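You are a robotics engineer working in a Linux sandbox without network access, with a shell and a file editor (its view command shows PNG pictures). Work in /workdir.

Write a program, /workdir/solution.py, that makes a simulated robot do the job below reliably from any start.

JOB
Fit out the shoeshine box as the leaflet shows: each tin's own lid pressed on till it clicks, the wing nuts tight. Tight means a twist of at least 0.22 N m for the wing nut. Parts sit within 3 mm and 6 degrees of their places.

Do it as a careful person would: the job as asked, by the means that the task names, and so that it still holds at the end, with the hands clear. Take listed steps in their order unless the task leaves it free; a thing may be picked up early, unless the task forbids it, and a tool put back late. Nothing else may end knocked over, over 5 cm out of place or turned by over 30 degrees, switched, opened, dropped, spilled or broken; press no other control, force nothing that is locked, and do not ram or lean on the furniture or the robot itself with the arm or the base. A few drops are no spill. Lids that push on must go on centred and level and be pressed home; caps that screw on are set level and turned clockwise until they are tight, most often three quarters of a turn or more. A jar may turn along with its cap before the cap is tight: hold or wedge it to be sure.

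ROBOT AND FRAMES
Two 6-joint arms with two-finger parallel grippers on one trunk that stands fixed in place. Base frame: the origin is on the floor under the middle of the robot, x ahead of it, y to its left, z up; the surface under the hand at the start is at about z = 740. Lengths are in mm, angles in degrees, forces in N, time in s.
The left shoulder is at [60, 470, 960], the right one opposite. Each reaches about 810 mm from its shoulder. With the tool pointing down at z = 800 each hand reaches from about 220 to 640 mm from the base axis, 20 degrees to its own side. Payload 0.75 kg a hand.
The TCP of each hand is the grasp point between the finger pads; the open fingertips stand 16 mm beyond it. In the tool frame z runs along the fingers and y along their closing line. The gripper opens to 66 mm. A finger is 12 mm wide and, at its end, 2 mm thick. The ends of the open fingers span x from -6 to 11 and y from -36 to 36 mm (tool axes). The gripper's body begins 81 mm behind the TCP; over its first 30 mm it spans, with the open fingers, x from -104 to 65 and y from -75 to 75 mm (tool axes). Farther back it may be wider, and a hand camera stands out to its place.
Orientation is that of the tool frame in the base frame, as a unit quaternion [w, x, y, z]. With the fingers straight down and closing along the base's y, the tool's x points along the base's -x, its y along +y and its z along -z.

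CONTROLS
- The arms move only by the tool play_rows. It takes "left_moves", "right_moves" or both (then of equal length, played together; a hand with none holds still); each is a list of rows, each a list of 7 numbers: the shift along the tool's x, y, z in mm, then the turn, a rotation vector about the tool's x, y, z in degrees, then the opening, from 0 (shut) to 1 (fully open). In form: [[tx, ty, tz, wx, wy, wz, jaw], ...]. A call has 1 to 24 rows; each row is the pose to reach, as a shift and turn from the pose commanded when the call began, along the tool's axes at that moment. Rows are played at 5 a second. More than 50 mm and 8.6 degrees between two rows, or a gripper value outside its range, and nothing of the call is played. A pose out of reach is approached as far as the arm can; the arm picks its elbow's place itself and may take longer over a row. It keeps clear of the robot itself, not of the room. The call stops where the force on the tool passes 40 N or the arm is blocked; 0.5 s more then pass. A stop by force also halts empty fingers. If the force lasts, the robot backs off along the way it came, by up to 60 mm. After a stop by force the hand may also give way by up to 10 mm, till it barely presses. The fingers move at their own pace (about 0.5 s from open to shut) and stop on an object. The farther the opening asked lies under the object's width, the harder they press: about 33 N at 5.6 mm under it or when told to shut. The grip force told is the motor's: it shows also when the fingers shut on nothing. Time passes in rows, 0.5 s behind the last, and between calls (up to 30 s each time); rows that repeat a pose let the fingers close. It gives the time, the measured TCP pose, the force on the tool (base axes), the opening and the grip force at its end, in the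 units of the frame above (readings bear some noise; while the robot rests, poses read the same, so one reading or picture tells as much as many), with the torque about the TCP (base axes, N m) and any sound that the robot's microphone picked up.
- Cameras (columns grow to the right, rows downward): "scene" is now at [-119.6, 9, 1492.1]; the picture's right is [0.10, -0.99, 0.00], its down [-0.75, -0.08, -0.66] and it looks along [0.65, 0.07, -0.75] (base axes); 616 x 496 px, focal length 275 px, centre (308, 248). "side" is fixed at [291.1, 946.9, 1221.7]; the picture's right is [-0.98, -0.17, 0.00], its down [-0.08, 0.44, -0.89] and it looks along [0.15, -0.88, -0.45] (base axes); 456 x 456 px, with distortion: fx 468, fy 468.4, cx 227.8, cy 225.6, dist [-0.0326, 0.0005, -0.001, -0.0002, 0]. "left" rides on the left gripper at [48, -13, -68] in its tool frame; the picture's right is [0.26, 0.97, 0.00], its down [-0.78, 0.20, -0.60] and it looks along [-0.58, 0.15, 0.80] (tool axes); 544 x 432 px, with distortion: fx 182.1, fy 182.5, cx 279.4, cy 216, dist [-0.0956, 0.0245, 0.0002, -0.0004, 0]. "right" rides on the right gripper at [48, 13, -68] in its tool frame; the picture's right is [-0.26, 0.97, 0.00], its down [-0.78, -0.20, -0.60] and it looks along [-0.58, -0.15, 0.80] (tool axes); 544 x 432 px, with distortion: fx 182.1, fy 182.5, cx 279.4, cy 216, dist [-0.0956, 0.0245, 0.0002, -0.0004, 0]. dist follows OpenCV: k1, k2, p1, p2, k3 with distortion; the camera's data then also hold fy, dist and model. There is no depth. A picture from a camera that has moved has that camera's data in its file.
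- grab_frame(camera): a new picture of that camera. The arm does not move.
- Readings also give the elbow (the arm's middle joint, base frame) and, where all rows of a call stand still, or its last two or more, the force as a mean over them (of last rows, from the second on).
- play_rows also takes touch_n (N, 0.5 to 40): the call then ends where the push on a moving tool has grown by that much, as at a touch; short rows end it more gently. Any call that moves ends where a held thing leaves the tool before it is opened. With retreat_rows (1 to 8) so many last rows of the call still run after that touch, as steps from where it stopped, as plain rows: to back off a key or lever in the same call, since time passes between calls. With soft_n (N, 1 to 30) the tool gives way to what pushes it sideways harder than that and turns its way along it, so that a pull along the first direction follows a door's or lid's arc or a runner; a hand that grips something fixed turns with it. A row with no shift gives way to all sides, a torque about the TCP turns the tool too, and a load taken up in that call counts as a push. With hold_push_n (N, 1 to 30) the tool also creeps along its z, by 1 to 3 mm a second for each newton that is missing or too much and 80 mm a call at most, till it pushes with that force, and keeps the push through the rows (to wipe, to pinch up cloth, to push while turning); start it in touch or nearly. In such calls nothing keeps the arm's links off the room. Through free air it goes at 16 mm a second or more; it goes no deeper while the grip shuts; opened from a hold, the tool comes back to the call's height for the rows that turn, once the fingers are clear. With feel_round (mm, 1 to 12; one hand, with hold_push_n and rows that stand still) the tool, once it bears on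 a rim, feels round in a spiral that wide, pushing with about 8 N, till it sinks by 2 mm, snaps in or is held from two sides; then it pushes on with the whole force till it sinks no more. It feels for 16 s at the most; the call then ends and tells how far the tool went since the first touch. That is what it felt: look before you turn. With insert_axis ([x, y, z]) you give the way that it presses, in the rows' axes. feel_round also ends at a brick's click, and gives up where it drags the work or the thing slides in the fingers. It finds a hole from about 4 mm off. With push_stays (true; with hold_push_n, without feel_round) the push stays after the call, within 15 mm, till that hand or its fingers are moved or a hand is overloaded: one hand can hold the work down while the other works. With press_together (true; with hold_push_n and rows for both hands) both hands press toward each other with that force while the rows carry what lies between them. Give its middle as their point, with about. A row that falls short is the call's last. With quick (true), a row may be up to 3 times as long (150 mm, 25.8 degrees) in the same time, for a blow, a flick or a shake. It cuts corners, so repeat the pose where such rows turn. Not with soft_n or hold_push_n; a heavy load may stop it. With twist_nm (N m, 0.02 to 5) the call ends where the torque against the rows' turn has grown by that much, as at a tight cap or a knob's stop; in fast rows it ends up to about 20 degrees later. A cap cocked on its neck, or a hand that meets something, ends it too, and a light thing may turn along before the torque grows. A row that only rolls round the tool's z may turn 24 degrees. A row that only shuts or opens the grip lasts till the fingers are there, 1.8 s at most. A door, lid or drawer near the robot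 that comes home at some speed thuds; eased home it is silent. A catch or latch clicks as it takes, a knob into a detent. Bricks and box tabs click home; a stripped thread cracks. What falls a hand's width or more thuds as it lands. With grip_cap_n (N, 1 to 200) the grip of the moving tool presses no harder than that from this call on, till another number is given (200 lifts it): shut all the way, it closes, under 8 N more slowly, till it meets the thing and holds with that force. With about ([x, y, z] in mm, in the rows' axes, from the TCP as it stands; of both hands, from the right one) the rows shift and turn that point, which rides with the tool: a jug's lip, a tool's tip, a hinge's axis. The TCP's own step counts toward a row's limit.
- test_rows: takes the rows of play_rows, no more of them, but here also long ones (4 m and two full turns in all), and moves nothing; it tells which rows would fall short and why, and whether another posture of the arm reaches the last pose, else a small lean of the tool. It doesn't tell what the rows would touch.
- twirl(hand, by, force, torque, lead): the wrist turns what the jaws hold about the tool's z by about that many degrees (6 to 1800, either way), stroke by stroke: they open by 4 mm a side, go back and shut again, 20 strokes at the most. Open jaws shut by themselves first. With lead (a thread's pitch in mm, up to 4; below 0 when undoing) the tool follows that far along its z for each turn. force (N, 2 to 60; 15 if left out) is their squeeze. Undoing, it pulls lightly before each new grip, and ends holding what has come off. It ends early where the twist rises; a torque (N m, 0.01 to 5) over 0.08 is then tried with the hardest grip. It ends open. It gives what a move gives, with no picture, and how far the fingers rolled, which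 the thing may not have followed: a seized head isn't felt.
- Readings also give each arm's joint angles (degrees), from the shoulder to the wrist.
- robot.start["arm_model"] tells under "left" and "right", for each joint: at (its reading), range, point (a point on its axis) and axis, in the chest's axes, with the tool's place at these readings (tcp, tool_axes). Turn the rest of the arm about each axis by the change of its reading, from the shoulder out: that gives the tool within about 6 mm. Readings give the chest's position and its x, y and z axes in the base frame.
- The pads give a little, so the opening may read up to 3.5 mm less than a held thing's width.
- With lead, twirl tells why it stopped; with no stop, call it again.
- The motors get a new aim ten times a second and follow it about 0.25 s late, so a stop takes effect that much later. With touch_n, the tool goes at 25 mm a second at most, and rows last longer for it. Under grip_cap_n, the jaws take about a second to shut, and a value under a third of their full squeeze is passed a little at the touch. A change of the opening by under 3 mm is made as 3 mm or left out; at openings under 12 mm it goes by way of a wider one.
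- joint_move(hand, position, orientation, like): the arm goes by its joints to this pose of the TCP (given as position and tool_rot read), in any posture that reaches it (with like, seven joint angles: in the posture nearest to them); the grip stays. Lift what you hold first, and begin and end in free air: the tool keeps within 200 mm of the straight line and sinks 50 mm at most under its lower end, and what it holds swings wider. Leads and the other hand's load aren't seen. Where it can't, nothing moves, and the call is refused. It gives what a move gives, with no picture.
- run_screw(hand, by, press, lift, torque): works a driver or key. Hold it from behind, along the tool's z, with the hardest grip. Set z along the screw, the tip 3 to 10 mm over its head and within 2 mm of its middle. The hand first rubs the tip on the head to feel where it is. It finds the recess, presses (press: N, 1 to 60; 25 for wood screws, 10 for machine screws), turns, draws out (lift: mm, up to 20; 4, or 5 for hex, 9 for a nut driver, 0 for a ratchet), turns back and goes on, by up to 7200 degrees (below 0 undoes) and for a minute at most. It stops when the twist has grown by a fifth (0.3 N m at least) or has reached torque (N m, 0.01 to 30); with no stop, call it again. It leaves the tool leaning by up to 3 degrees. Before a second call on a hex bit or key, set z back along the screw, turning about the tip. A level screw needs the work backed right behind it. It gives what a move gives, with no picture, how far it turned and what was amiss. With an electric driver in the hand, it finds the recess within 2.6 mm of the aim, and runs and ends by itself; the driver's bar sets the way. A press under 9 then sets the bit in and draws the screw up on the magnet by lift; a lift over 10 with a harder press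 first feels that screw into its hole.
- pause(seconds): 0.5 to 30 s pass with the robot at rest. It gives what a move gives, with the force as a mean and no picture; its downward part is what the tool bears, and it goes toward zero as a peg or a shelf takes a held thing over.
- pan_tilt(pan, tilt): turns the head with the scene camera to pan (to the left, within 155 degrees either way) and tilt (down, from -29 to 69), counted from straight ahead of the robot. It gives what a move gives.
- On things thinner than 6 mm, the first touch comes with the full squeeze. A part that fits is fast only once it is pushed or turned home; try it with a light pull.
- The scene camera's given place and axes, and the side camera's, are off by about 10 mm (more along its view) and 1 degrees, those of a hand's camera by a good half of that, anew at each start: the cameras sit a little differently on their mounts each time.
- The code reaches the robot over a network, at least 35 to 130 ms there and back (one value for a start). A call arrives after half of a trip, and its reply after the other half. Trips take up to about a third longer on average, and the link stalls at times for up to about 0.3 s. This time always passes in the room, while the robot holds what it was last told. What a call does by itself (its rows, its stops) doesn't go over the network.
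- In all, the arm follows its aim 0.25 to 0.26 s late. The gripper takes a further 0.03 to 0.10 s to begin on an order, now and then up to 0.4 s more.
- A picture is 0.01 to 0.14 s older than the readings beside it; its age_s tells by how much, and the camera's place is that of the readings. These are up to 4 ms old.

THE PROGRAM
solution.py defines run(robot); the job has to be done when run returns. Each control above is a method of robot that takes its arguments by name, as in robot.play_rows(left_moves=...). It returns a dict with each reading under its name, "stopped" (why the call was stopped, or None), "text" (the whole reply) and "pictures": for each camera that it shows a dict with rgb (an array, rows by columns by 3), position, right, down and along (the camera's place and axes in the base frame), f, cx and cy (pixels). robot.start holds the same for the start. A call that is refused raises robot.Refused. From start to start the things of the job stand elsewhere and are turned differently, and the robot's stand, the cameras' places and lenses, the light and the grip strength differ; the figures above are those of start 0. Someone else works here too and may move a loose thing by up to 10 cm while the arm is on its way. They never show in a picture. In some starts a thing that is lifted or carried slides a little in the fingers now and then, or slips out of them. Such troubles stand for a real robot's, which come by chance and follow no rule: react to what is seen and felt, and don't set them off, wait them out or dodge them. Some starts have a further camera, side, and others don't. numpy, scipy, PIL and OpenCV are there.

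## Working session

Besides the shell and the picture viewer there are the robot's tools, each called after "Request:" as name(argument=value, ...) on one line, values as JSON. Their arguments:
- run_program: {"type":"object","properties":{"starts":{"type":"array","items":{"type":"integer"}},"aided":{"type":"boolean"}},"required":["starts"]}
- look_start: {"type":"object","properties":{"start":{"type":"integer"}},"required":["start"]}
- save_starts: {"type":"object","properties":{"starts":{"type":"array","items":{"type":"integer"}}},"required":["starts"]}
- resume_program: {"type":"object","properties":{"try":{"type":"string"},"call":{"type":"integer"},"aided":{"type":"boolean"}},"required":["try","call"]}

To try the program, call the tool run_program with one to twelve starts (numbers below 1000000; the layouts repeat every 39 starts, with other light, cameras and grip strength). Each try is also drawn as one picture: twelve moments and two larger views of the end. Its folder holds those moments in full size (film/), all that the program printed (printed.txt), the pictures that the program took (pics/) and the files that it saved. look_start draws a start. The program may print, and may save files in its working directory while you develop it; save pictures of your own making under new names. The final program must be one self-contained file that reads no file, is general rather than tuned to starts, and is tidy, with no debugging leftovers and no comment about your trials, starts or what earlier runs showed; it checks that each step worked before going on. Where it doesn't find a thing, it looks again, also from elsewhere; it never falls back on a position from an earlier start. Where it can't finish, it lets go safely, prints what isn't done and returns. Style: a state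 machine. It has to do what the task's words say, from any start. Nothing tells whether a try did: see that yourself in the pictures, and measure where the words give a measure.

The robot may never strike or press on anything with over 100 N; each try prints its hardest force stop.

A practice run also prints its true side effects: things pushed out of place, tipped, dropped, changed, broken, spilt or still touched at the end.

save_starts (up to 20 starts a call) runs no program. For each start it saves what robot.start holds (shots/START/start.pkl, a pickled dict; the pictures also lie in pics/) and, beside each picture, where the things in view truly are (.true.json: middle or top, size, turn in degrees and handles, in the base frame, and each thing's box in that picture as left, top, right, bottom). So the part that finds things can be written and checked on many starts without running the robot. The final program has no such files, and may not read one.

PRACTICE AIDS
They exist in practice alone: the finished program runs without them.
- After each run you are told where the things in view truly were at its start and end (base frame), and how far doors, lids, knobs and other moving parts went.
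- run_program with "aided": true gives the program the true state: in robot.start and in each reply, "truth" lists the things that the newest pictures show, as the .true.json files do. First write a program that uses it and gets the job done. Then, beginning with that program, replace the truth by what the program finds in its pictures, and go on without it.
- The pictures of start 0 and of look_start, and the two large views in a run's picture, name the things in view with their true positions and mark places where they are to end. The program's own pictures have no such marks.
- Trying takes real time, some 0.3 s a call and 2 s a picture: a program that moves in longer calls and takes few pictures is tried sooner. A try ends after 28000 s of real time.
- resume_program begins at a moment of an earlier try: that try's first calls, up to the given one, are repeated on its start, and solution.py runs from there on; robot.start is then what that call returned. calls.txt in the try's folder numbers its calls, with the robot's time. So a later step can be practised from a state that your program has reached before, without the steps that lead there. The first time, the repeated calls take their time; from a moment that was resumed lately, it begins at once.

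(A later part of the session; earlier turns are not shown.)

```bash
cd /workdir && cat src/j_job.py src/z_dev.py exp/dbg.py exp/full.py
```

```text
# ---------------------------------------------------------------- the job

COLOURS = ("black", "brown", "neutral")
THINGS = [("leaflet", "leaflet", None), ("box", "box", None), ("footrest bar", "bar", None), ("foot pad", "pad", None),
          ("pad's rest", "rest", None), ("rack", "rack", None), ("long divider", "long", None),
          *[("short divider", "short", None)] * 2, *[(f"{c}-capped bottle", "bottle", c) for c in ("blue", "red")],
          *[(f"{c} {kind}", kind, c) for c in COLOURS for kind in ("tin", "lid")],
          *[("dauber", "dauber", None)] * 2, *[("wing nut", "nut", None)] * 2]
LEAFLET = [("long", None, flat(0, 0, DECK_Z)),
           *[("short", None, flat(x, 0, DECK_Z, 90)) for x in (-CROSS_X, CROSS_X)],
           *[(kind, colour, flat(x, -ROW_Y, z)) for kind, z in (("tin", POCKET_Z), ("lid", POCKET_Z + 14))
             for colour, x in zip(COLOURS, (-POCKET_X, 0, POCKET_X))],
           ("bottle", "blue", flat(-POCKET_X, ROW_Y, POCKET_Z)),
           *[("dauber", None, flat(x, ROW_Y, POCKET_Z)) for x in (-DAUBER_X, DAUBER_X)],
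           ("bottle", "red", flat(POCKET_X, ROW_Y, POCKET_Z)),
           ("bar", None, flat(0, 0, GABLE_Z)),
           *[("nut", None, flat(x, 0, GABLE_Z + BAR_HEIGHT)) for x in (-STUD_X, STUD_X)],
           ("pad", None, flat(0, 0, GABLE_Z + BAR_HEIGHT - PEG_LENGTH))]
DROPS = {"tin": range(0, 19, 2), "lid": range(8, 19, 2), "pad": (0, 3, 6)}
LAST_GRASPS = {"nut": pinches((0, 0, 4), 16.5, 14, most=0)}
SLIDING_KINDS = ("bar", "pad")
MOST_TROUBLES = 4


class State(enum.Enum):
    SURVEY = enum.auto()
    LOOK_OVER = enum.auto()
    SEARCH = enum.auto()
    PLAN = enum.auto()
    MOVE_BOX = enum.auto()
    SLIDE = enum.auto()
    APPROACH = enum.auto()
    PICK = enum.auto()
    SET_DOWN = enum.auto()
    INSERT = enum.auto()
    VERIFY = enum.auto()
    CHECK = enum.auto()
    NUDGE = enum.auto()
    PRESS = enum.auto()
    SCREW = enum.auto()
    RECOVER = enum.auto()
    FINISH = enum.auto()
    DONE = enum.auto()


class Task:
    """One part's place in the box, and how far the work on it has come."""

    def __init__(self, box, kind, colour, seat):
        self.kind, self.colour, self.seat = kind, colour, seat
        self.goal = Goal(box, seat, DROPS.get(kind, (0,)), LAST_GRASPS.get(kind))
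        self.thing, self.done, self.troubles, self.nudges, self.presses, self.first_sound = None, False, 0, 0, 0, 0

    def suits(self, thing):
        return (thing.kind, thing.colour) == (self.kind, self.colour)


class Job:
    """The state machine: each state is the method of its name, which gives the next state."""

    def __init__(self, robot):
        self.cell = Cell(robot)
        self.planner, self.finder = Planner(self.cell), Finder(self.cell)
        self.things = [self.cell.add(*entry) for entry in THINGS]
        self.layout, self.box = Layout(self.cell, self.planner), self.cell.first("box")
        self.hands = Hands(self.cell, self.planner, self.finder, self.layout)
        self.tasks = [Task(self.box, *entry) for entry in LEAFLET]
        self.state, self.box_place, self.haul = State.SURVEY, None, None
        self.thing, self.leg, self.origin, self.tries = None, None, None, 0

    @property
    def task(self):
        return next((task for task in self.tasks if not task.done), self.tasks[-1])

    def run(self):
        while self.state is not State.DONE:
            self.state = self.advance()

    def advance(self):
        try:
            return getattr(self, self.state.name.lower())()
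        except (Trouble, self.cell.robot.Refused) as trouble:
            print(f"{self.state.name}: {trouble}")
            self.task.troubles += 1
            if self.state is State.FINISH:
                return State.DONE
            return State.RECOVER if self.task.troubles <= MOST_TROUBLES + 3 else State.FINISH

    def survey(self):
        """Clear the head's view, find the large things, and look at all the table with both hands."""
        paths = {arm: self.planner.sweep(arm, arm.q, arm.joints(PARK[arm.hand])) for arm in self.cell.arms.values()}
        length = max(map(len, paths.values()))
        self.cell.play({arm: (path + path[-1:] * (length - len(path)), FULL_OPENING) for arm, path in paths.items()})
        self.cell.robot.pan_tilt(pan=0, tilt=48)
        views = [self.cell.picture()]
        for arm in self.cell.arms.values():
            for T in vantages(arm):
                arm.follow(self.planner.sweep(arm, arm.q, arm.joints(T)))
                views.append(self.cell.picture(arm))
            arm.follow(self.planner.sweep(arm, arm.q, paths[arm][-1]))
        self.finder.take_bearings(views)
        self.finder.find_all(self.things, views)
        return State.PLAN

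    def look_over(self):
        self.hands.park()
        self.finder.refresh()
        return State.PLAN

    def search(self):
        """Look for what is missing with both hands, from other places each time."""
        views = []
        for arm in self.cell.arms.values():
            for T in vantages(arm, 1.0):
                with contextlib.suppress(Trouble):
                    self.planner.travel(arm, T, FULL_OPENING)
                    views.append(self.cell.picture(arm))
                    self.finder.follow_up(views[-1:], [self.box, self.finder.table])
            self.hands.park()
        self.finder.find_all([t for t in self.things if t.local is None], views + [self.cell.picture()])
        if not self.box.known or not (self.task.thing or self.spares()):
            raise Trouble("a part is missing")
        return State.PLAN

    def spares(self):
        return [t for t in self.things if t.known and not t.seated and self.task.suits(t)]

    def plan(self):
        """Decide what is to be moved next, and how."""
        if self.leg and self.leg.arm.held:
            return self.plan_held()
        if self.task.done or self.task.troubles > MOST_TROUBLES:
            return State.FINISH
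        if not self.box.known or not (self.task.thing or self.spares()):
            return State.SEARCH
        if not self.box_is_set:
            return self.plan_box()
        if self.task.thing:
            return State.VERIFY
        self.thing = min(self.spares(), key=lambda thing: norm((thing.T - self.task.goal.T)[:3, 3]) + 500 * (not thing.parent))
        if self.task.kind == "lid":
            tin = next(task.thing for task in self.tasks if (task.kind, task.colour) == ("tin", self.task.colour))
            self.task.goal.local = flat(*(tin.local[:2, 3] + 0.4 * (self.task.seat - tin.local)[:2, 3]), self.task.seat[2, 3])
        self.leg = self.layout.route(self.thing, self.task.goal)
        if self.leg is None:
            self.task.troubles += 0.5
            self.thing, self.leg = self.layout.make_way(self.thing, self.task.goal)
        if self.leg is None and self.thing.kind in SLIDING_KINDS and not self.thing.parent:
            return State.SLIDE
        if self.leg is None:
            self.finder.forget(self.thing)
            raise Trouble(f"there is no way to bring the {self.thing.name}")
        return State.APPROACH

    @property
    def box_is_set(self):
        return (self.box.known and self.box_place is not None
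                and norm(unstep(inv(self.box_place) @ self.box.T) * vec(1, 1, 1, 3, 3, 3)) < 25)

    def plan_held(self):
        """A part that is still in a hand gets a second try; after that it is put down and taken anew."""
        if self.tries < 2 and self.box_is_set and self.leg.goal.parent:
            return State.INSERT
        self.leg = self.layout.put_away(self.leg.arm, self.thing, self.leg.grasp, self.origin) or self.leg
        return State.INSERT if self.leg.goal.parent else State.SET_DOWN

    def plan_box(self):
        """Choose where the box is to stand; whatever is in its way is moved first."""
        stuck = collections.Counter()
        for landing in self.layout.landings()[:400]:
            if any(stuck[thing] > 1 for thing in landing.blockers) or stuck.total() > 12:
                continue
            if not self.tasks[0].done and not self.admits_divider(landing):
                continue
            stays = np.array_equal(landing.T, self.box.T)
            self.haul = None if stays else self.layout.haul(landing.T)
            pull = [self.box.T] if stays else self.haul.pull
            blockers = landing.blockers + [t for t in self.layout.touched(pull[1:], 5) if t.kind in GRASPS]
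            if blockers:
                self.thing = min(blockers, key=lambda thing: thing.kind == "bar")
                self.leg = self.layout.aside(self.thing, [self.box.T, landing.T] + pull[-1:] * (self.thing.kind != "bar"))
                if self.leg:
                    return State.APPROACH
                stuck[self.thing] += 1
            elif not stays:
                return State.MOVE_BOX
            else:
                self.box_place = self.box.T
                if self.box.T[1, 0] > 0 and not self.tasks[0].done:
                    self.tasks[1:3] = sorted(self.tasks[1:3], key=lambda task: -task.goal.T[1, 3])
                return State.PLAN
        self.thing = next((thing for thing in stuck if thing.kind in SLIDING_KINDS), None)
        if self.thing:
            return State.SLIDE
        raise Trouble("there is no room for the box")

    def admits_divider(self, landing):
        """Whether a hand could take the long divider from the rack and put it in, were the box at a landing."""
        with contextlib.ExitStack() as stack:
            stack.enter_context(self.box.imagined(None, landing.T))
            for thing in landing.blockers:
                stack.enter_context(thing.imagined(None, None))
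            return self.layout.direct(self.cell.first("long"), self.tasks[0].goal, 12.0) is not None

    def move_box(self):
        self.hands.haul(self.haul)
        return State.LOOK_OVER

    def slide(self):
        """Slide a part that no hand can take where it lies to where one can, and find it again."""
        self.task.troubles += 0.5
        arm = self.hands.nudge(self.thing, self.layout.way_in(self.thing))
        arm.grip(FULL_OPENING)
        self.finder.confirm(self.thing, self.cell.picture(arm))
        return State.LOOK_OVER

    def approach(self):
        if self.hands.approach(self.leg, self.thing):
            return State.PICK
        self.task.troubles += 0.5
        self.hands.retreat(self.leg.arm)
        return State.PLAN

    def pick(self):
        self.origin, self.tries = Goal(self.thing.parent, self.thing.local), 0
        self.hands.pick(self.leg, self.thing)
        return State.INSERT if self.leg.goal.parent else State.SET_DOWN

    def set_down(self):
        self.hands.set_down(self.leg, self.thing)
        return State.LOOK_OVER

    def insert(self):
        self.tries += 1
        self.task.first_sound = len(self.cell.sounds)
        if self.thing.kind == "nut":
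            self.hands.start_nut(self.leg, self.thing)
        else:
            self.hands.insert(self.leg, self.thing)
        if self.leg.goal is not self.task.goal:
            return State.LOOK_OVER
        self.task.thing, self.thing.seated = self.thing, True
        return State.VERIFY

    def verify(self):
        if self.task.kind == "nut":
            return State.SCREW
        self.hands.verify(self.task.thing, self.task.goal.local)
        return State.CHECK

    def misfit(self, task):
        """How far a task's part is from its seat: sideways, in height, and tilted."""
        off = inv(task.seat) @ task.thing.local
        return norm(off[:2, 3]), off[2, 3], tilt_of(off)

    @property
    def clicked(self):
        return any("snap" in sound for sound in self.cell.sounds[self.task.first_sound:])

    def check(self):
        """See that the part sits in its place, and go on to press it home if it is a lid."""
        task = self.task
        aside, high, tilt = self.misfit(task)
        if aside > 3 or high > 2.5 + (task.kind == "lid") or tilt > 4.5:
            if task.kind in ("tin", "lid") and aside < 12 and task.nudges < 4:
                return State.NUDGE
            task.thing.seated = False
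            raise Trouble(f"the {task.thing.name} does not sit right")
        if task.kind == "lid" and not self.clicked:
            if task.presses < 2:
                return State.PRESS
            print(f"no click was heard from the {task.thing.name}")
        task.done = True
        return State.LOOK_OVER

    def nudge(self):
        """A lid that hangs on its tin's rim has to go toward its high side; a tin has to go toward its pocket."""
        task, thing = self.task, self.task.thing
        task.nudges += 1
        way = (task.goal.T - thing.T)[:3, 3] * vec(1, 1, 0)
        if task.kind == "lid" and norm(way) < 6:
            way = unit(thing.T[:3, 2] * vec(1, 1, 0)) * (4 if self.clicked or task.nudges == 3 else -4)
        self.hands.nudge(thing, way + 2 * unit(way))
        return State.VERIFY

    def press(self):
        self.task.presses += 1
        self.hands.press(self.task.thing)
        return State.VERIFY

    def screw(self):
        self.hands.screw(self.task.thing)
        self.task.done = True
        return State.LOOK_OVER

    def recover(self):
        """Draw the hands back. A part that has left the fingers has to be looked for."""
        if self.task.thing and not self.task.thing.seated:
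            self.task.thing = None
        for arm in self.cell.arms.values():
            held = arm.held
            if held and arm.width < max(self.leg.grasp.width - 6, 1.2):
                held.lose()
            if self.planner.clearance(arm, arm.q, arm.width, self.planner.obstacles(arm), 15, arm.held) < 15:
                if not arm.held:
                    arm.grip(min(FULL_OPENING, arm.width + 8))
                self.hands.retreat(arm)
        return State.LOOK_OVER

    def finish(self):
        left = [f"{task.colour or ''} {task.kind}".strip() for task in self.tasks if not task.done]
        print("not done: " + ", ".join(left) if left else "the box is fitted out")
        for arm in self.cell.arms.values():
            if arm.held:
                self.hands.lay_down(arm)
        self.hands.park()
        return State.DONE


def run(robot):
    Job(robot).run()


# ================================================================ DEV ONLY
import pickle, time, traceback, os, glob, sys
LOG = []
np.set_printoptions(precision=2, suppress=True, linewidth=200)
def _strip(o):
    o = dict(o)
    if 'pictures' in o: o['pictures'] = {k: {a: b for a, b in v.items() if a != 'rgb'} for k, v in o['pictures'].items() if k != 'side'}
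    return o
class Rec:
    def __init__(s, r):
        s._r = r; s.start = dict(r.start); s.Refused = r.Refused; LOG.append(('start', {}, _strip(r.start))); s.seen = {}; s.last_truth = []; s.clock = 0; s.note(r.start)
    def note(s, o):
        if o.get('truth'): s.last_truth = o['truth']
        if 'clock' in o: s.clock = o['clock']
    def __getattr__(s, n):
        f = getattr(s._r, n)
        def g(**k):
            o = f(**k); LOG.append((n, k, _strip(o))); s.note(o)
            extra = [l for l in o['text'].split('\n') if l and not l.startswith(('clock', 'left_', 'right_', 'chest', 'head pan', 'left joints allow', 'right joints allow', 'taken', 'stops so far'))]
            if o.get('stopped') or extra: say('   !!', n, o.get('stopped'), extra)
            return o
        return g
BASE = [0]
TRACE = []
def note(*a):
    if not TRACE: TRACE.append(open('trace.txt', 'w'))
    _print(*a, file=TRACE[0], flush=True)
_print = print
def print(*a, **k):
    _print('[%d]' % (BASE[0] + len(LOG) - 1), *a, **k); note('>>>', *a)
def say(*a): note('[%d]' % (BASE[0] + len(LOG) - 1), *a)
class _P(pickle.Pickler):
    def persistent_id(s, o):
        if o is Stance or o is Plan or o is Haul or o is Landing: return 'class ' + o.__name__
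        if isinstance(o, State): return 'state ' + o.name
        if isinstance(o, Rec): return 'robot'
        if isinstance(o, type) and globals().get(o.__name__) is o and o.__module__ == __name__: return 'class ' + o.__name__
        if isinstance(o, Shape):
            for k, v in SHAPES.items():
                if v is o: return 'shape ' + k
class _U(pickle.Unpickler):
    def persistent_load(s, i):
        return s.robot if i == 'robot' else State[i[6:]] if i.startswith('state') else globals()[i[6:]] if i.startswith('class') else SHAPES[i[6:]]
def keep(state, label=''):
    n = BASE[0] + len(LOG) - 1
    with open('ck_%04d.pkl' % n, 'wb') as f: _P(f).dump(state)
    if label: say('checkpoint', label)
def restore(robot, tryname, n):
    BASE[0] = n
    u = _U(open('/workdir/runs/%s/ck_%04d.pkl' % (tryname, n), 'rb')); u.robot = robot
    return u.load()
def run(robot):
    t = time.time(); c = time.process_time()
    try: main(Rec(robot))
    except BaseException: traceback.print_exc(file=sys.stdout)
    finally:
        print('calls', len(LOG), 'real %.0f cpu %.0f' % (time.time() - t, time.process_time() - c))
        pickle.dump(LOG, open('log.pkl', 'wb')); pickle.dump((BASE[0], ITEMS), open('items.pkl', 'wb'))
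def kind_of(n):
    for w in ('box', 'long', 'short', 'lid', 'tin', 'bottle', 'dauber', 'bar', 'pad', 'nut'):
        if w in n: return w
def tpose(t): return flat(t['centre'][0], t['centre'][1], t['foot_top_z'][0], t['yaw'])
ITEMS = []
_measure = Cell.measure
def _logged(self, view, thing, *a, **k):
    fr = thing.frame().seen_from(view.frame())
    item = dict(call=view.call, name=thing.name, kind=thing.kind, T0=fr.T, spread=self.filter.spread(fr), cam=view.frame().T, held=isinstance(thing.parent, Arm),
                arm=view.arm and (view.arm.width, inv(view.frame().T) @ view.arm.T), others=[(t.kind, inv(view.frame().T) @ t.T) for t in self.things if t.known and t is not thing])
    f = _measure(self, view, thing, *a, **k)
    item.update(T=f and f.T, score=f and f.score); ITEMS.append(item)
    return f
Cell.measure = _logged
_picture = Cell.picture
def _numbered(self, *a, **k):
    v = _picture(self, *a, **k); v.call = BASE[0] + len(LOG) - 1; return v
Cell.picture = _numbered
def fs(f): return '-' if f is None else '%.2f/%.0f%s'%(f.score,f.amount,'W' if f.doubt[0]>1 else '')
def f1(v): return '('+' '.join('%.1f'%x for x in v)+')'
JOB=[None]
def true_of(job,thing):
    """truth of the thing: relative to box when in it"""
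    R=job.cell.robot; c=at(thing.T,thing.shape.middle)
    ts=[t for t in R.last_truth if kind_of(t['name'])==thing.kind and (thing.colour is None or thing.colour in t['name'])]
    if not ts: return ''
    t=min(ts,key=lambda t:norm(vec(*t['centre'])-c)); b=[t for t in R.last_truth if 'box' in t['name']]
    if b and thing.parent is not None: return 'true in box %s tilt %s'%(f1(at(inv(tpose(b[0])),vec(*t['centre'][:2],t['foot_top_z'][0]))),t['tilt'])
    return 'true %s yaw %s tilt %s'%(t['centre'],t['yaw'],t['tilt'])
_advance=Job.advance
def _adv(self):
    JOB[0]=self; s=self.state; t=time.process_time()
    if s.name in('PLAN','INSERT','VERIFY','MOVE_BOX','RECOVER'): keep(self)
    n=BASE[0]+len(LOG)-1; r=_advance(self); x=''
    if s.name=='PLAN' and r.name=='APPROACH':
        p=self.leg; x='%s at %s -> %s %s cost %.1f lean %.0f drop %s'%(self.thing.name,f1(self.thing.T[:3,3]),'box' if p.goal.parent else f1(p.goal.T[:3,3]),p.arm.hand,p.cost,180-tilt_of(p.grasp.tool),p.place.drop)
    if r.name=='MOVE_BOX': x='%s %.0f -> %s %.0f pull %d'%(f1(self.box.T[:2,3]),yaw_of(self.box.T),f1(self.haul.goal[:2,3]),yaw_of(self.haul.goal),len(self.haul.pull))
    if s.name=='MOVE_BOX' and self.box.known: x='%s %.1f %s'%(f1(self.box.T[:2,3]),yaw_of(self.box.T),true_of(self,self.box))
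    if s.name in('SURVEY','LOOK_OVER','SEARCH'): x='missing %s'%[t.name for t in self.things if not t.known]*any(not t.known for t in self.things)
    if s.name in('VERIFY','SET_DOWN','SCREW','SLIDE') and self.thing.known: x='%s %s'%(f1(self.misfit(self.task)) if self.task.thing and self.task.thing.known else f1(self.thing.T[:3,3]),true_of(self,self.thing))
    note('== [%d-%d] t%.0f cpu%.0f %s -> %s %s'%(n,BASE[0]+len(LOG)-1,self.cell.robot.clock,time.process_time()-t,s.name,r.name,x))
    return r
Job.advance=_adv
_m2=Cell.measure
FITS=[]
def _m3(self,view,thing,*a,**k):
    f=_m2(self,view,thing,*a,**k); FITS.append((thing,f)); return f
Cell.measure=_m3
_look=Cell.look
def _lk(self,arm,*things):
    del FITS[:]; before=things[-1].local; r=_look(self,arm,*things); th=things[-1]; j=JOB[0]; x=''
    if j and th.parent and j.leg and th is j.thing and j.leg.goal.parent:
        o=inv(j.leg.goal.T)@th.T
        if norm(o[:2,3])<20: x='seat %s tilt %.1f'%(f1(o[:3,3]),tilt_of(o))
    say('  look',arm.hand[0] if arm else 'h',' '.join(t.kind+' '+fs(f) for t,f in FITS),'d',f1(unstep(inv(before)@th.local)),x,'w%.1f'%arm.width if arm else '')
    return r
Cell.look=_lk
_ver=Hands.verify
def _vf(self,th,b):
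    del RATES[:]
    try: _ver(self,th,b)
    finally: say('  verify',th.kind,' '.join('%.2f'%r for r in RATES),'d',th.known and f1(unstep(inv(b)@th.local)))
RATES=[]
_rate=Finder.rate
def _rt(self,*a):
    r=_rate(self,*a); RATES.append(r[0]); return r
Finder.rate=_rt
Hands.verify=_vf
_find_all=Finder.find_all
def _fa(self,things,views,near=None):
    miss=[t for t in things if not t.known]; _find_all(self,things,views,near)
    if miss and JOB[0] and JOB[0].state.name!='SURVEY': say('  refind',[(t.name,t.known and f1(t.T[:2,3])) for t in miss])
Finder.find_all=_fa
_tighten=Hands.tighten
def _tg(self,arm,idle):
    t0,q0=arm.twist,arm.q[5]; r=_tighten(self,arm,idle); say('  tighten idle %.2f from %.2f to %.2f in %.0f deg'%(idle,t0,arm.twist,arm.q[5]-q0),r); return r
Hands.tighten=_tg
def upgrade(job):
    job.finder.ghosts=getattr(job.finder,'ghosts',[])
    job.cell.sounds=getattr(job.cell,'sounds',[])
    job.hands.helper=getattr(job.hands,'helper',None)
    for t in job.cell.things: t.last=getattr(t,'last',None)
    for t in job.tasks:
        for k,v in dict(seat=t.goal.local,nudges=0,presses=0,first_sound=0).items():
            if not hasattr(t,k): setattr(t,k,v)
    return job
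def main(robot): Job(robot).run()
```

```bash
cd /workdir && cat src/d_skins.py && sed -n 1,255p src/d_shapes.py | grep -n "^[A-Z_, ]* = \|^def \|^class \|    def "
```

```text
# ---------------------------------------------------------------- finding things by their colours

# Each paint beside the table's: log lightness, red over green, green over blue; then the spread of each.
PAINTS = {
    "table": (0.0, 0.0, 0.0, 0.16, 0.022, 0.026),
    "wear": (0.03, 0.12, 0.11, 0.13, 0.08, 0.08),
    "teak": (-0.43, 0.38, 0.34, 0.28, 0.055, 0.1),
    "cedar": (-0.02, 0.34, 0.31, 0.13, 0.04, 0.06),
    "pine": (0.08, 0.19, 0.29, 0.27, 0.05, 0.08),
    "ply": (-0.15, 0.22, 0.29, 0.24, 0.035, 0.055),
    "black": (-0.85, 0.04, 0.03, 0.22, 0.03, 0.035),
    "lacquer": (-0.6, 0.04, 0.02, 0.22, 0.025, 0.03),
    "brown": (-0.58, 0.3, 0.17, 0.18, 0.08, 0.08),
    "tan": (-0.23, 0.36, 0.26, 0.2, 0.1, 0.11),
    "cream": (0.38, 0.045, 0.24, 0.13, 0.035, 0.055),
    "ivory": (0.4, 0.04, 0.11, 0.14, 0.028, 0.055),
    "white": (0.36, 0.04, 0.03, 0.15, 0.025, 0.04),
    "steel": (-0.3, 0.07, 0.09, 0.25, 0.05, 0.08),
    "blue": (-0.22, -0.33, -0.46, 0.22, 0.14, 0.12),
    "red": (-0.42, 1.0, 0.07, 0.25, 0.24, 0.05),
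    "beech": (-0.29, 0.18, 0.22, 0.22, 0.045, 0.07),
    "bristle": (-0.48, 0.145, 0.1, 0.17, 0.04, 0.04),
    "brass": (-0.45, 0.15, 0.42, 0.4, 0.06, 0.2),
}
ANY_COLOUR = 10.0
PLAIN_PAINTS = {"box": "teak", "bar": "cedar", "rack": "ply", "rest": "pine", "long": "pine", "short": "pine",
                "nut": "brass", "leaflet": "white"}
BACKDROPS = {DECK_SHAPE: "teak", **{SHAPES[kind]: paint for kind, paint in PLAIN_PAINTS.items()}}

# How things lie (tilt, spin) when they have fallen over on level ground.
UPRIGHT = (0, 0)
RESTS = {"long": [(90, 90)], "short": [(90, 90)], "tin": [(180, 0), (90, 0)], "lid": [(180, 0)], "bottle": [(90, 0)],
         "dauber": [(85.5, 0), (180, 0)], "bar": [(90, 90)], "nut": [(98.5, 73.6), (98.5, 106.4)], "pad": [(180, 0), (90, 90)]}


def likeness(colours, paint):
    """How densely the colours of a paint (or of one paint for each spot) lie at these colours."""
    mean, spread = np.split(np.asarray(paint, np.float32), 2, axis=-1)
    return 1 / (1 + (((colours - mean) / spread) ** 2).sum(-1) / 6) ** 4 / spread.prod(-1)


def bareness(colours):
    return likeness(colours, PAINTS["table"]) + 0.12 * likeness(colours, PAINTS["wear"])


def resting(kind, tilt, spin):
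    """The pose on the ground of a thing that is spun about its own axis and then tipped over."""
    R, shape = ry(tilt) @ rz(spin), SHAPES[kind]
    return pose(-np.r_[(R @ shape.middle)[:2], (shape.points @ R[2]).min()], R) if tilt else np.eye(4)


class Skin:
    """Painted spots on a thing as it rests, and spots round it where the table should show."""

    def __init__(self, kind, rest, bands, top=(), count=80, halo=7.0):
        """bands gives the paints up to each height, top those of the top face out to each radius."""
        self.rest = resting(kind, *rest)
        shape, random = SHAPES[kind], np.random.default_rng(1)
        hulls = [ConvexHull(solid) for solid in shape.solids]
        faces = np.vstack([hull.points[hull.simplices] for hull in hulls])
        normals = np.vstack([hull.equations[:, :3] for hull in hulls])
        areas = np.linalg.norm(np.cross(faces[:, 1] - faces[:, 0], faces[:, 2] - faces[:, 0]), axis=1)
        areas *= np.maximum(0, 1 + 1.5 * normals @ self.rest[2, :3])
        drawn = random.choice(len(faces), 3 * count, p=areas / areas.sum())
        points, normals = np.einsum("nk,nkd->nd", random.dirichlet([1.3] * 3, len(drawn)), faces[drawn]), normals[drawn]
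        paints = [next(paint for radius, paint in top if norm(p[:2]) < radius) if top and n[2] > 0.9
                  else next(paint for height, paint in bands if p[2] < height) for p, n in zip(points, normals)]
        kept = [k for k, p in enumerate(points + 0.5 * normals) if paints[k] and shape.distance(p[None], 1) > 0.2][:count]
        self.paints = np.array([PAINTS[paints[k]] for k in kept], np.float32)
        self.points, self.normals = at(self.rest, points[kept]), normals[kept] @ self.rest[:3, :3].T

        body = at(self.rest, shape.points)
        hull = ConvexHull(body[:, :2])
        sides = body[hull.simplices, :2]
        lengths = np.linalg.norm(sides[:, 0] - sides[:, 1], axis=1)
        drawn = random.choice(len(sides), 48, p=lengths / lengths.sum())
        outward, behind = hull.equations[drawn, :2], np.arange(len(drawn)) % 2
        rim = np.einsum("nk,nkd->nd", random.dirichlet([1, 1], len(drawn)), sides[drawn]) + halo * outward
        self.halo = np.column_stack([rim, behind * body[:, 2].max()])
        self.halo_normals = np.column_stack([outward * (1 - 2 * behind[:, None]), 0 * behind])
        self.extent = float(np.linalg.norm(body[:, :2], axis=1).max())
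        self.width = 2 * float(-hull.equations[:, 2].max())
        self.glossy = kind in ("tin", "lid")
        self.turns = 40 if kind == "leaflet" else 360 if rest[0] % 180 else 180 * (kind not in ROUND_KINDS)


class Sight:
    """A view made ready for a search: its colours beside the table's, and how far it sees past known things."""

    def __init__(self, view, screens):
        self.view, self.eye = view, view.frame().T
        self.rays = view.rays(np.stack(np.meshgrid(np.arange(0, view.width, 3), np.arange(0, view.height, 3)), -1))
        self.depth = np.full(self.rays.shape[:2], np.inf, np.float32)
        self.backdrop = np.full(self.depth.shape + (6,), 9.0, np.float32)
        for screen in screens:
            self.cover(*screen)
        sinking = self.rays @ self.eye[2, :3]
        reach = (self.eye[2, 3] - TABLE_Z) / np.maximum(-sinking, 1e-3)
        spots = at(self.eye, self.rays * reach[..., None])
        bare = (reach < self.depth) & (abs(spots[..., 0] - 510) < 190) & (abs(spots[..., 1]) < 570)
        self.usable = bare.sum() > 100
        self.colours = np.log(view.tone + 0.04) @ np.array([[1 / 3, 1, 0], [1 / 3, -1, 1], [1 / 3, 0, -1]], np.float32)
        samples = self.colours[::3, ::3][bare | ~self.usable]
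        table = np.diag(np.percentile(samples, (55, 25, 25), axis=0))
        for _ in range(6):
            table = np.average(samples, 0, likeness(samples - table, PAINTS["table"]))
        self.colours -= table.astype(np.float32)
        self.burnt = np.where(view.tone[..., 1] > 0.95, 5 * ANY_COLOUR, 0)
        backdrop = cv2.resize(self.backdrop, (view.width, view.height), interpolation=cv2.INTER_NEAREST)
        self.bare = np.minimum(bareness(self.colours) + likeness(self.colours, backdrop), np.where(self.burnt, ANY_COLOUR, np.inf))

    def cover(self, shape, T, margin):
        """Put in a known shape at the pose T (camera's frame)."""
        middle, back = at(T, shape.middle), inv(T)
        across = np.linalg.norm(np.cross(self.rays, middle), axis=2) / np.linalg.norm(self.rays, axis=2)
        near = across < shape.radius + 3 * margin
        if near.any():
            found = np.full(self.depth.shape, np.inf)
            found[near] = shape.depths(back[:3, 3], self.rays[near] @ back[:3, :3].T, margin + 1.5)
            self.backdrop[found < self.depth] = PAINTS.get(BACKDROPS.get(shape), 9.0)
            self.depth = np.minimum(self.depth, found)

    def locate(self, points):
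        """The pixels (rows, columns) of points in the camera's frame, and which of them can be seen."""
        pixels = self.view.project(points)
        seen = (points[..., 2] > 12) & self.view.inside(pixels)
        u, v = np.moveaxis(np.where(seen[..., None], pixels + 0.5, 0).astype(np.int32), -1, 0)
        return (v, u), seen & (points[..., 2] < self.depth[(v + 1) // 3, (u + 1) // 3])

    def agreement(self, skin, places, count=None):
        """For each place (x, y, z, yaw): the votes for a skin there, and the share of it that can be seen."""
        back, angles = inv(self.eye), np.radians(places[:, 3:])
        cos, sin = np.cos(angles), np.sin(angles)

        def turned(v):
            return np.stack([cos * v[:, 0] - sin * v[:, 1], sin * v[:, 0] + cos * v[:, 1], 0 * cos + v[:, 2]], -1)

        toward = self.eye[:3, 3] - places[:, :3]
        toward /= np.linalg.norm(toward, axis=1, keepdims=True)
        facing = np.maximum(np.einsum("hnd,hd->hn", turned(skin.normals[:count]), toward), 0)
        facing /= facing.sum(1, keepdims=True) + 1e-6
        index, seen = self.locate(at(back, places[:, None, :3] + turned(skin.points[:count])))
        paints, bare = skin.paints[:count], self.bare[index]
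        like = likeness(self.colours[index], paints) + self.burnt[index] * (paints[:, 0] > 0.3)
        votes = ((like - bare - 0.5 * ANY_COLOUR) / (like + bare + ANY_COLOUR) * facing * seen).sum(1)
        share = (facing * seen).sum(1)
        if skin.glossy:
            votes = np.maximum(votes, 0.25 * votes)
        if count is None and skin.turns != 40:
            facing = np.einsum("hnd,hd->hn", turned(skin.halo_normals), toward) > -0.05
            index, seen = self.locate(at(back, places[:, None, :3] + turned(skin.halo)))
            covered = ANY_COLOUR / (self.bare[index] + ANY_COLOUR)
            votes -= 0.8 * share * (covered * facing * seen).sum(1) / ((facing * seen).sum(1) + 3)
        return votes, share


def poll(sights, skin, places, count=None):
    """The mean vote of several sights for each place; it fades where little of the skin is seen."""
    votes, shares = np.zeros(len(places)), np.full(len(places), 0.4)
    for sight in sights:
        points = at(inv(sight.eye), places[:, :3])
        near = (points[:, 2] > 0) & sight.view.inside(sight.view.project(points), -150)
        vote, share = sight.agreement(skin, places[near], count)
        votes[near] += vote
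        shares[near] += share
    return votes / shares


def leading(places, votes, count):
    """The places with the most votes, but only a part of them from any one patch of the table."""
    places = places[np.argsort(-votes)]
    patches = places[:, :2] // 70 @ (1, 100)
    order = np.argsort(patches, kind="stable")
    rank = np.empty(len(places))
    rank[order] = np.arange(len(places)) - np.searchsorted(patches[order], patches[order])
    return places[rank < count / 15][:count]


def seek(sights, skin, allowed, heights=(TABLE_Z,), count=5):
    """The best few poses for a skin, with their votes, wherever allowed(points) lets it be."""
    pitch = float(np.clip(skin.width / 4, 4.5, 20))
    swing = min(30.0, 1.5 * math.degrees(pitch / skin.extent))
    spots = corners(np.arange(200, 900, pitch), np.arange(-700, 700, pitch), heights)
    spots = spots[allowed(spots)]
    yaws = np.arange(-skin.turns / 2, skin.turns / 2 + 1e-3, swing)
    places = np.column_stack([np.repeat(spots, len(yaws), 0), np.tile(yaws, len(spots))]).astype(np.float32)
    for used, kept in ((4, 8000), (16, 900), (None, 300)):
        if len(places):
            parts = np.array_split(places, 1 + len(places) // 20000)
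            places = leading(places, np.hstack([poll(sights, skin, part, used) for part in parts]), kept)
    found = []
    while len(places) and len(found) < count:
        close = np.linalg.norm(places[:, :2] - places[0, :2], axis=1) < 4 * pitch
        close &= abs(wrap(places[:, 3] - places[0, 3], max(skin.turns, 180))) < 3 * swing
        group, places = places[close][:6], places[~close]
        for scale in (0.5, 0.25, 0.12):
            jitter = RANDOM.normal(size=(60, 4)) * vec(pitch, pitch, 10 * (len(heights) > 1), min(swing, skin.turns)) * scale
            group = np.vstack([group, np.resize(group, jitter.shape) + jitter])
            votes = poll(sights, skin, group)
            group = group[np.argsort(-votes)[:6]]
        found.append((float(votes.max()), flat(*group[0]) @ skin.rest))
    return [entry for entry in found if entry[0] > max(vote for vote, _ in found) - 0.3]


DISC_PAINTS = {"black": ("black", "black", "lacquer"), "brown": ("brown", "brown", "tan"), "neutral": ("steel", "cream", "ivory")}


@functools.lru_cache(maxsize=None)
def skin_of(kind, colour=None, rest=UPRIGHT):
    if kind == "tin":
        band, polish, _ = DISC_PAINTS[colour]
        return Skin(kind, rest, ((13, band), (99, "steel")), ((99, polish),))
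    if kind == "lid":
        lacquer = DISC_PAINTS[colour][2]
        return Skin(kind, rest, ((99, lacquer if rest[0] > 45 else None),), ((0 if colour == "neutral" else 14, None), (99, lacquer)))
    if kind == "bottle":
        body = "white" if colour == "blue" else "brown"
        return Skin(kind, rest, ((12, body), (45, None), (65, body), (99, colour)))
    if kind == "dauber":
        return Skin(kind, rest, ((68.3, "beech"), (99, "bristle")))
    if kind == "pad":
        return Skin(kind, rest, ((21, "teak"), (99, "black")))
    return Skin(kind, rest, ((999, PLAIN_PAINTS[kind]),), count=160 if kind in ("box", "leaflet") else 80)
5:TABLE_Z, TABLE_HALF = 740.0, vec(360, 625)
6:DECK_Z, POCKET_Z, WALL_Z, GABLE_Z, STUD_Z = 12.0, 5.0, 43.7, 121.7, 149.6
7:STUD_X, ROW_Y, POCKET_X, CROSS_X, DAUBER_X = 148.0, 39.0, 95.0, 47.0, 21.0
8:PEG_LENGTH, BAR_HEIGHT = 12.0, 16.0
9:DIVIDERS = ("long", "short")
10:ROUND_KINDS = ("tin", "lid", "bottle", "dauber")
13:def box_shape():
45:def divider_shape(half, notches, notches_up):
67:def tin_shape():
77:def lid_shape():
87:def bottle_shape():
100:def dauber_shape():
110:def nut_shape():
125:def plank_shape(half_length, half_width, height, holes):
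133:def rounded(half_length, half_width, radius, z):
138:def pad_shape():
150:def rack_shape():
159:def table_shape():
172:def leaflet_shape():
181:def finger_edges(opening):
185:        def on(x, z, out=0.0):
204:def fingers_shape(opening):
207:        def level(xs, inner, outer, *zs):
215:def hand_shape():
225:def trunk_shape():
231:def link_shape(length, radius):
237:HAND_SHAPE, FOREARM_SHAPE, UPPER_ARM_SHAPE = hand_shape(), link_shape(FOREARM, 40), link_shape(UPPER_ARM, 50)
238:DECK_SHAPE = plank_shape(143, 76, DECK_Z - 0.5, [])
239:TRUNK_SHAPE = trunk_shape()
240:SHAPES = {
```

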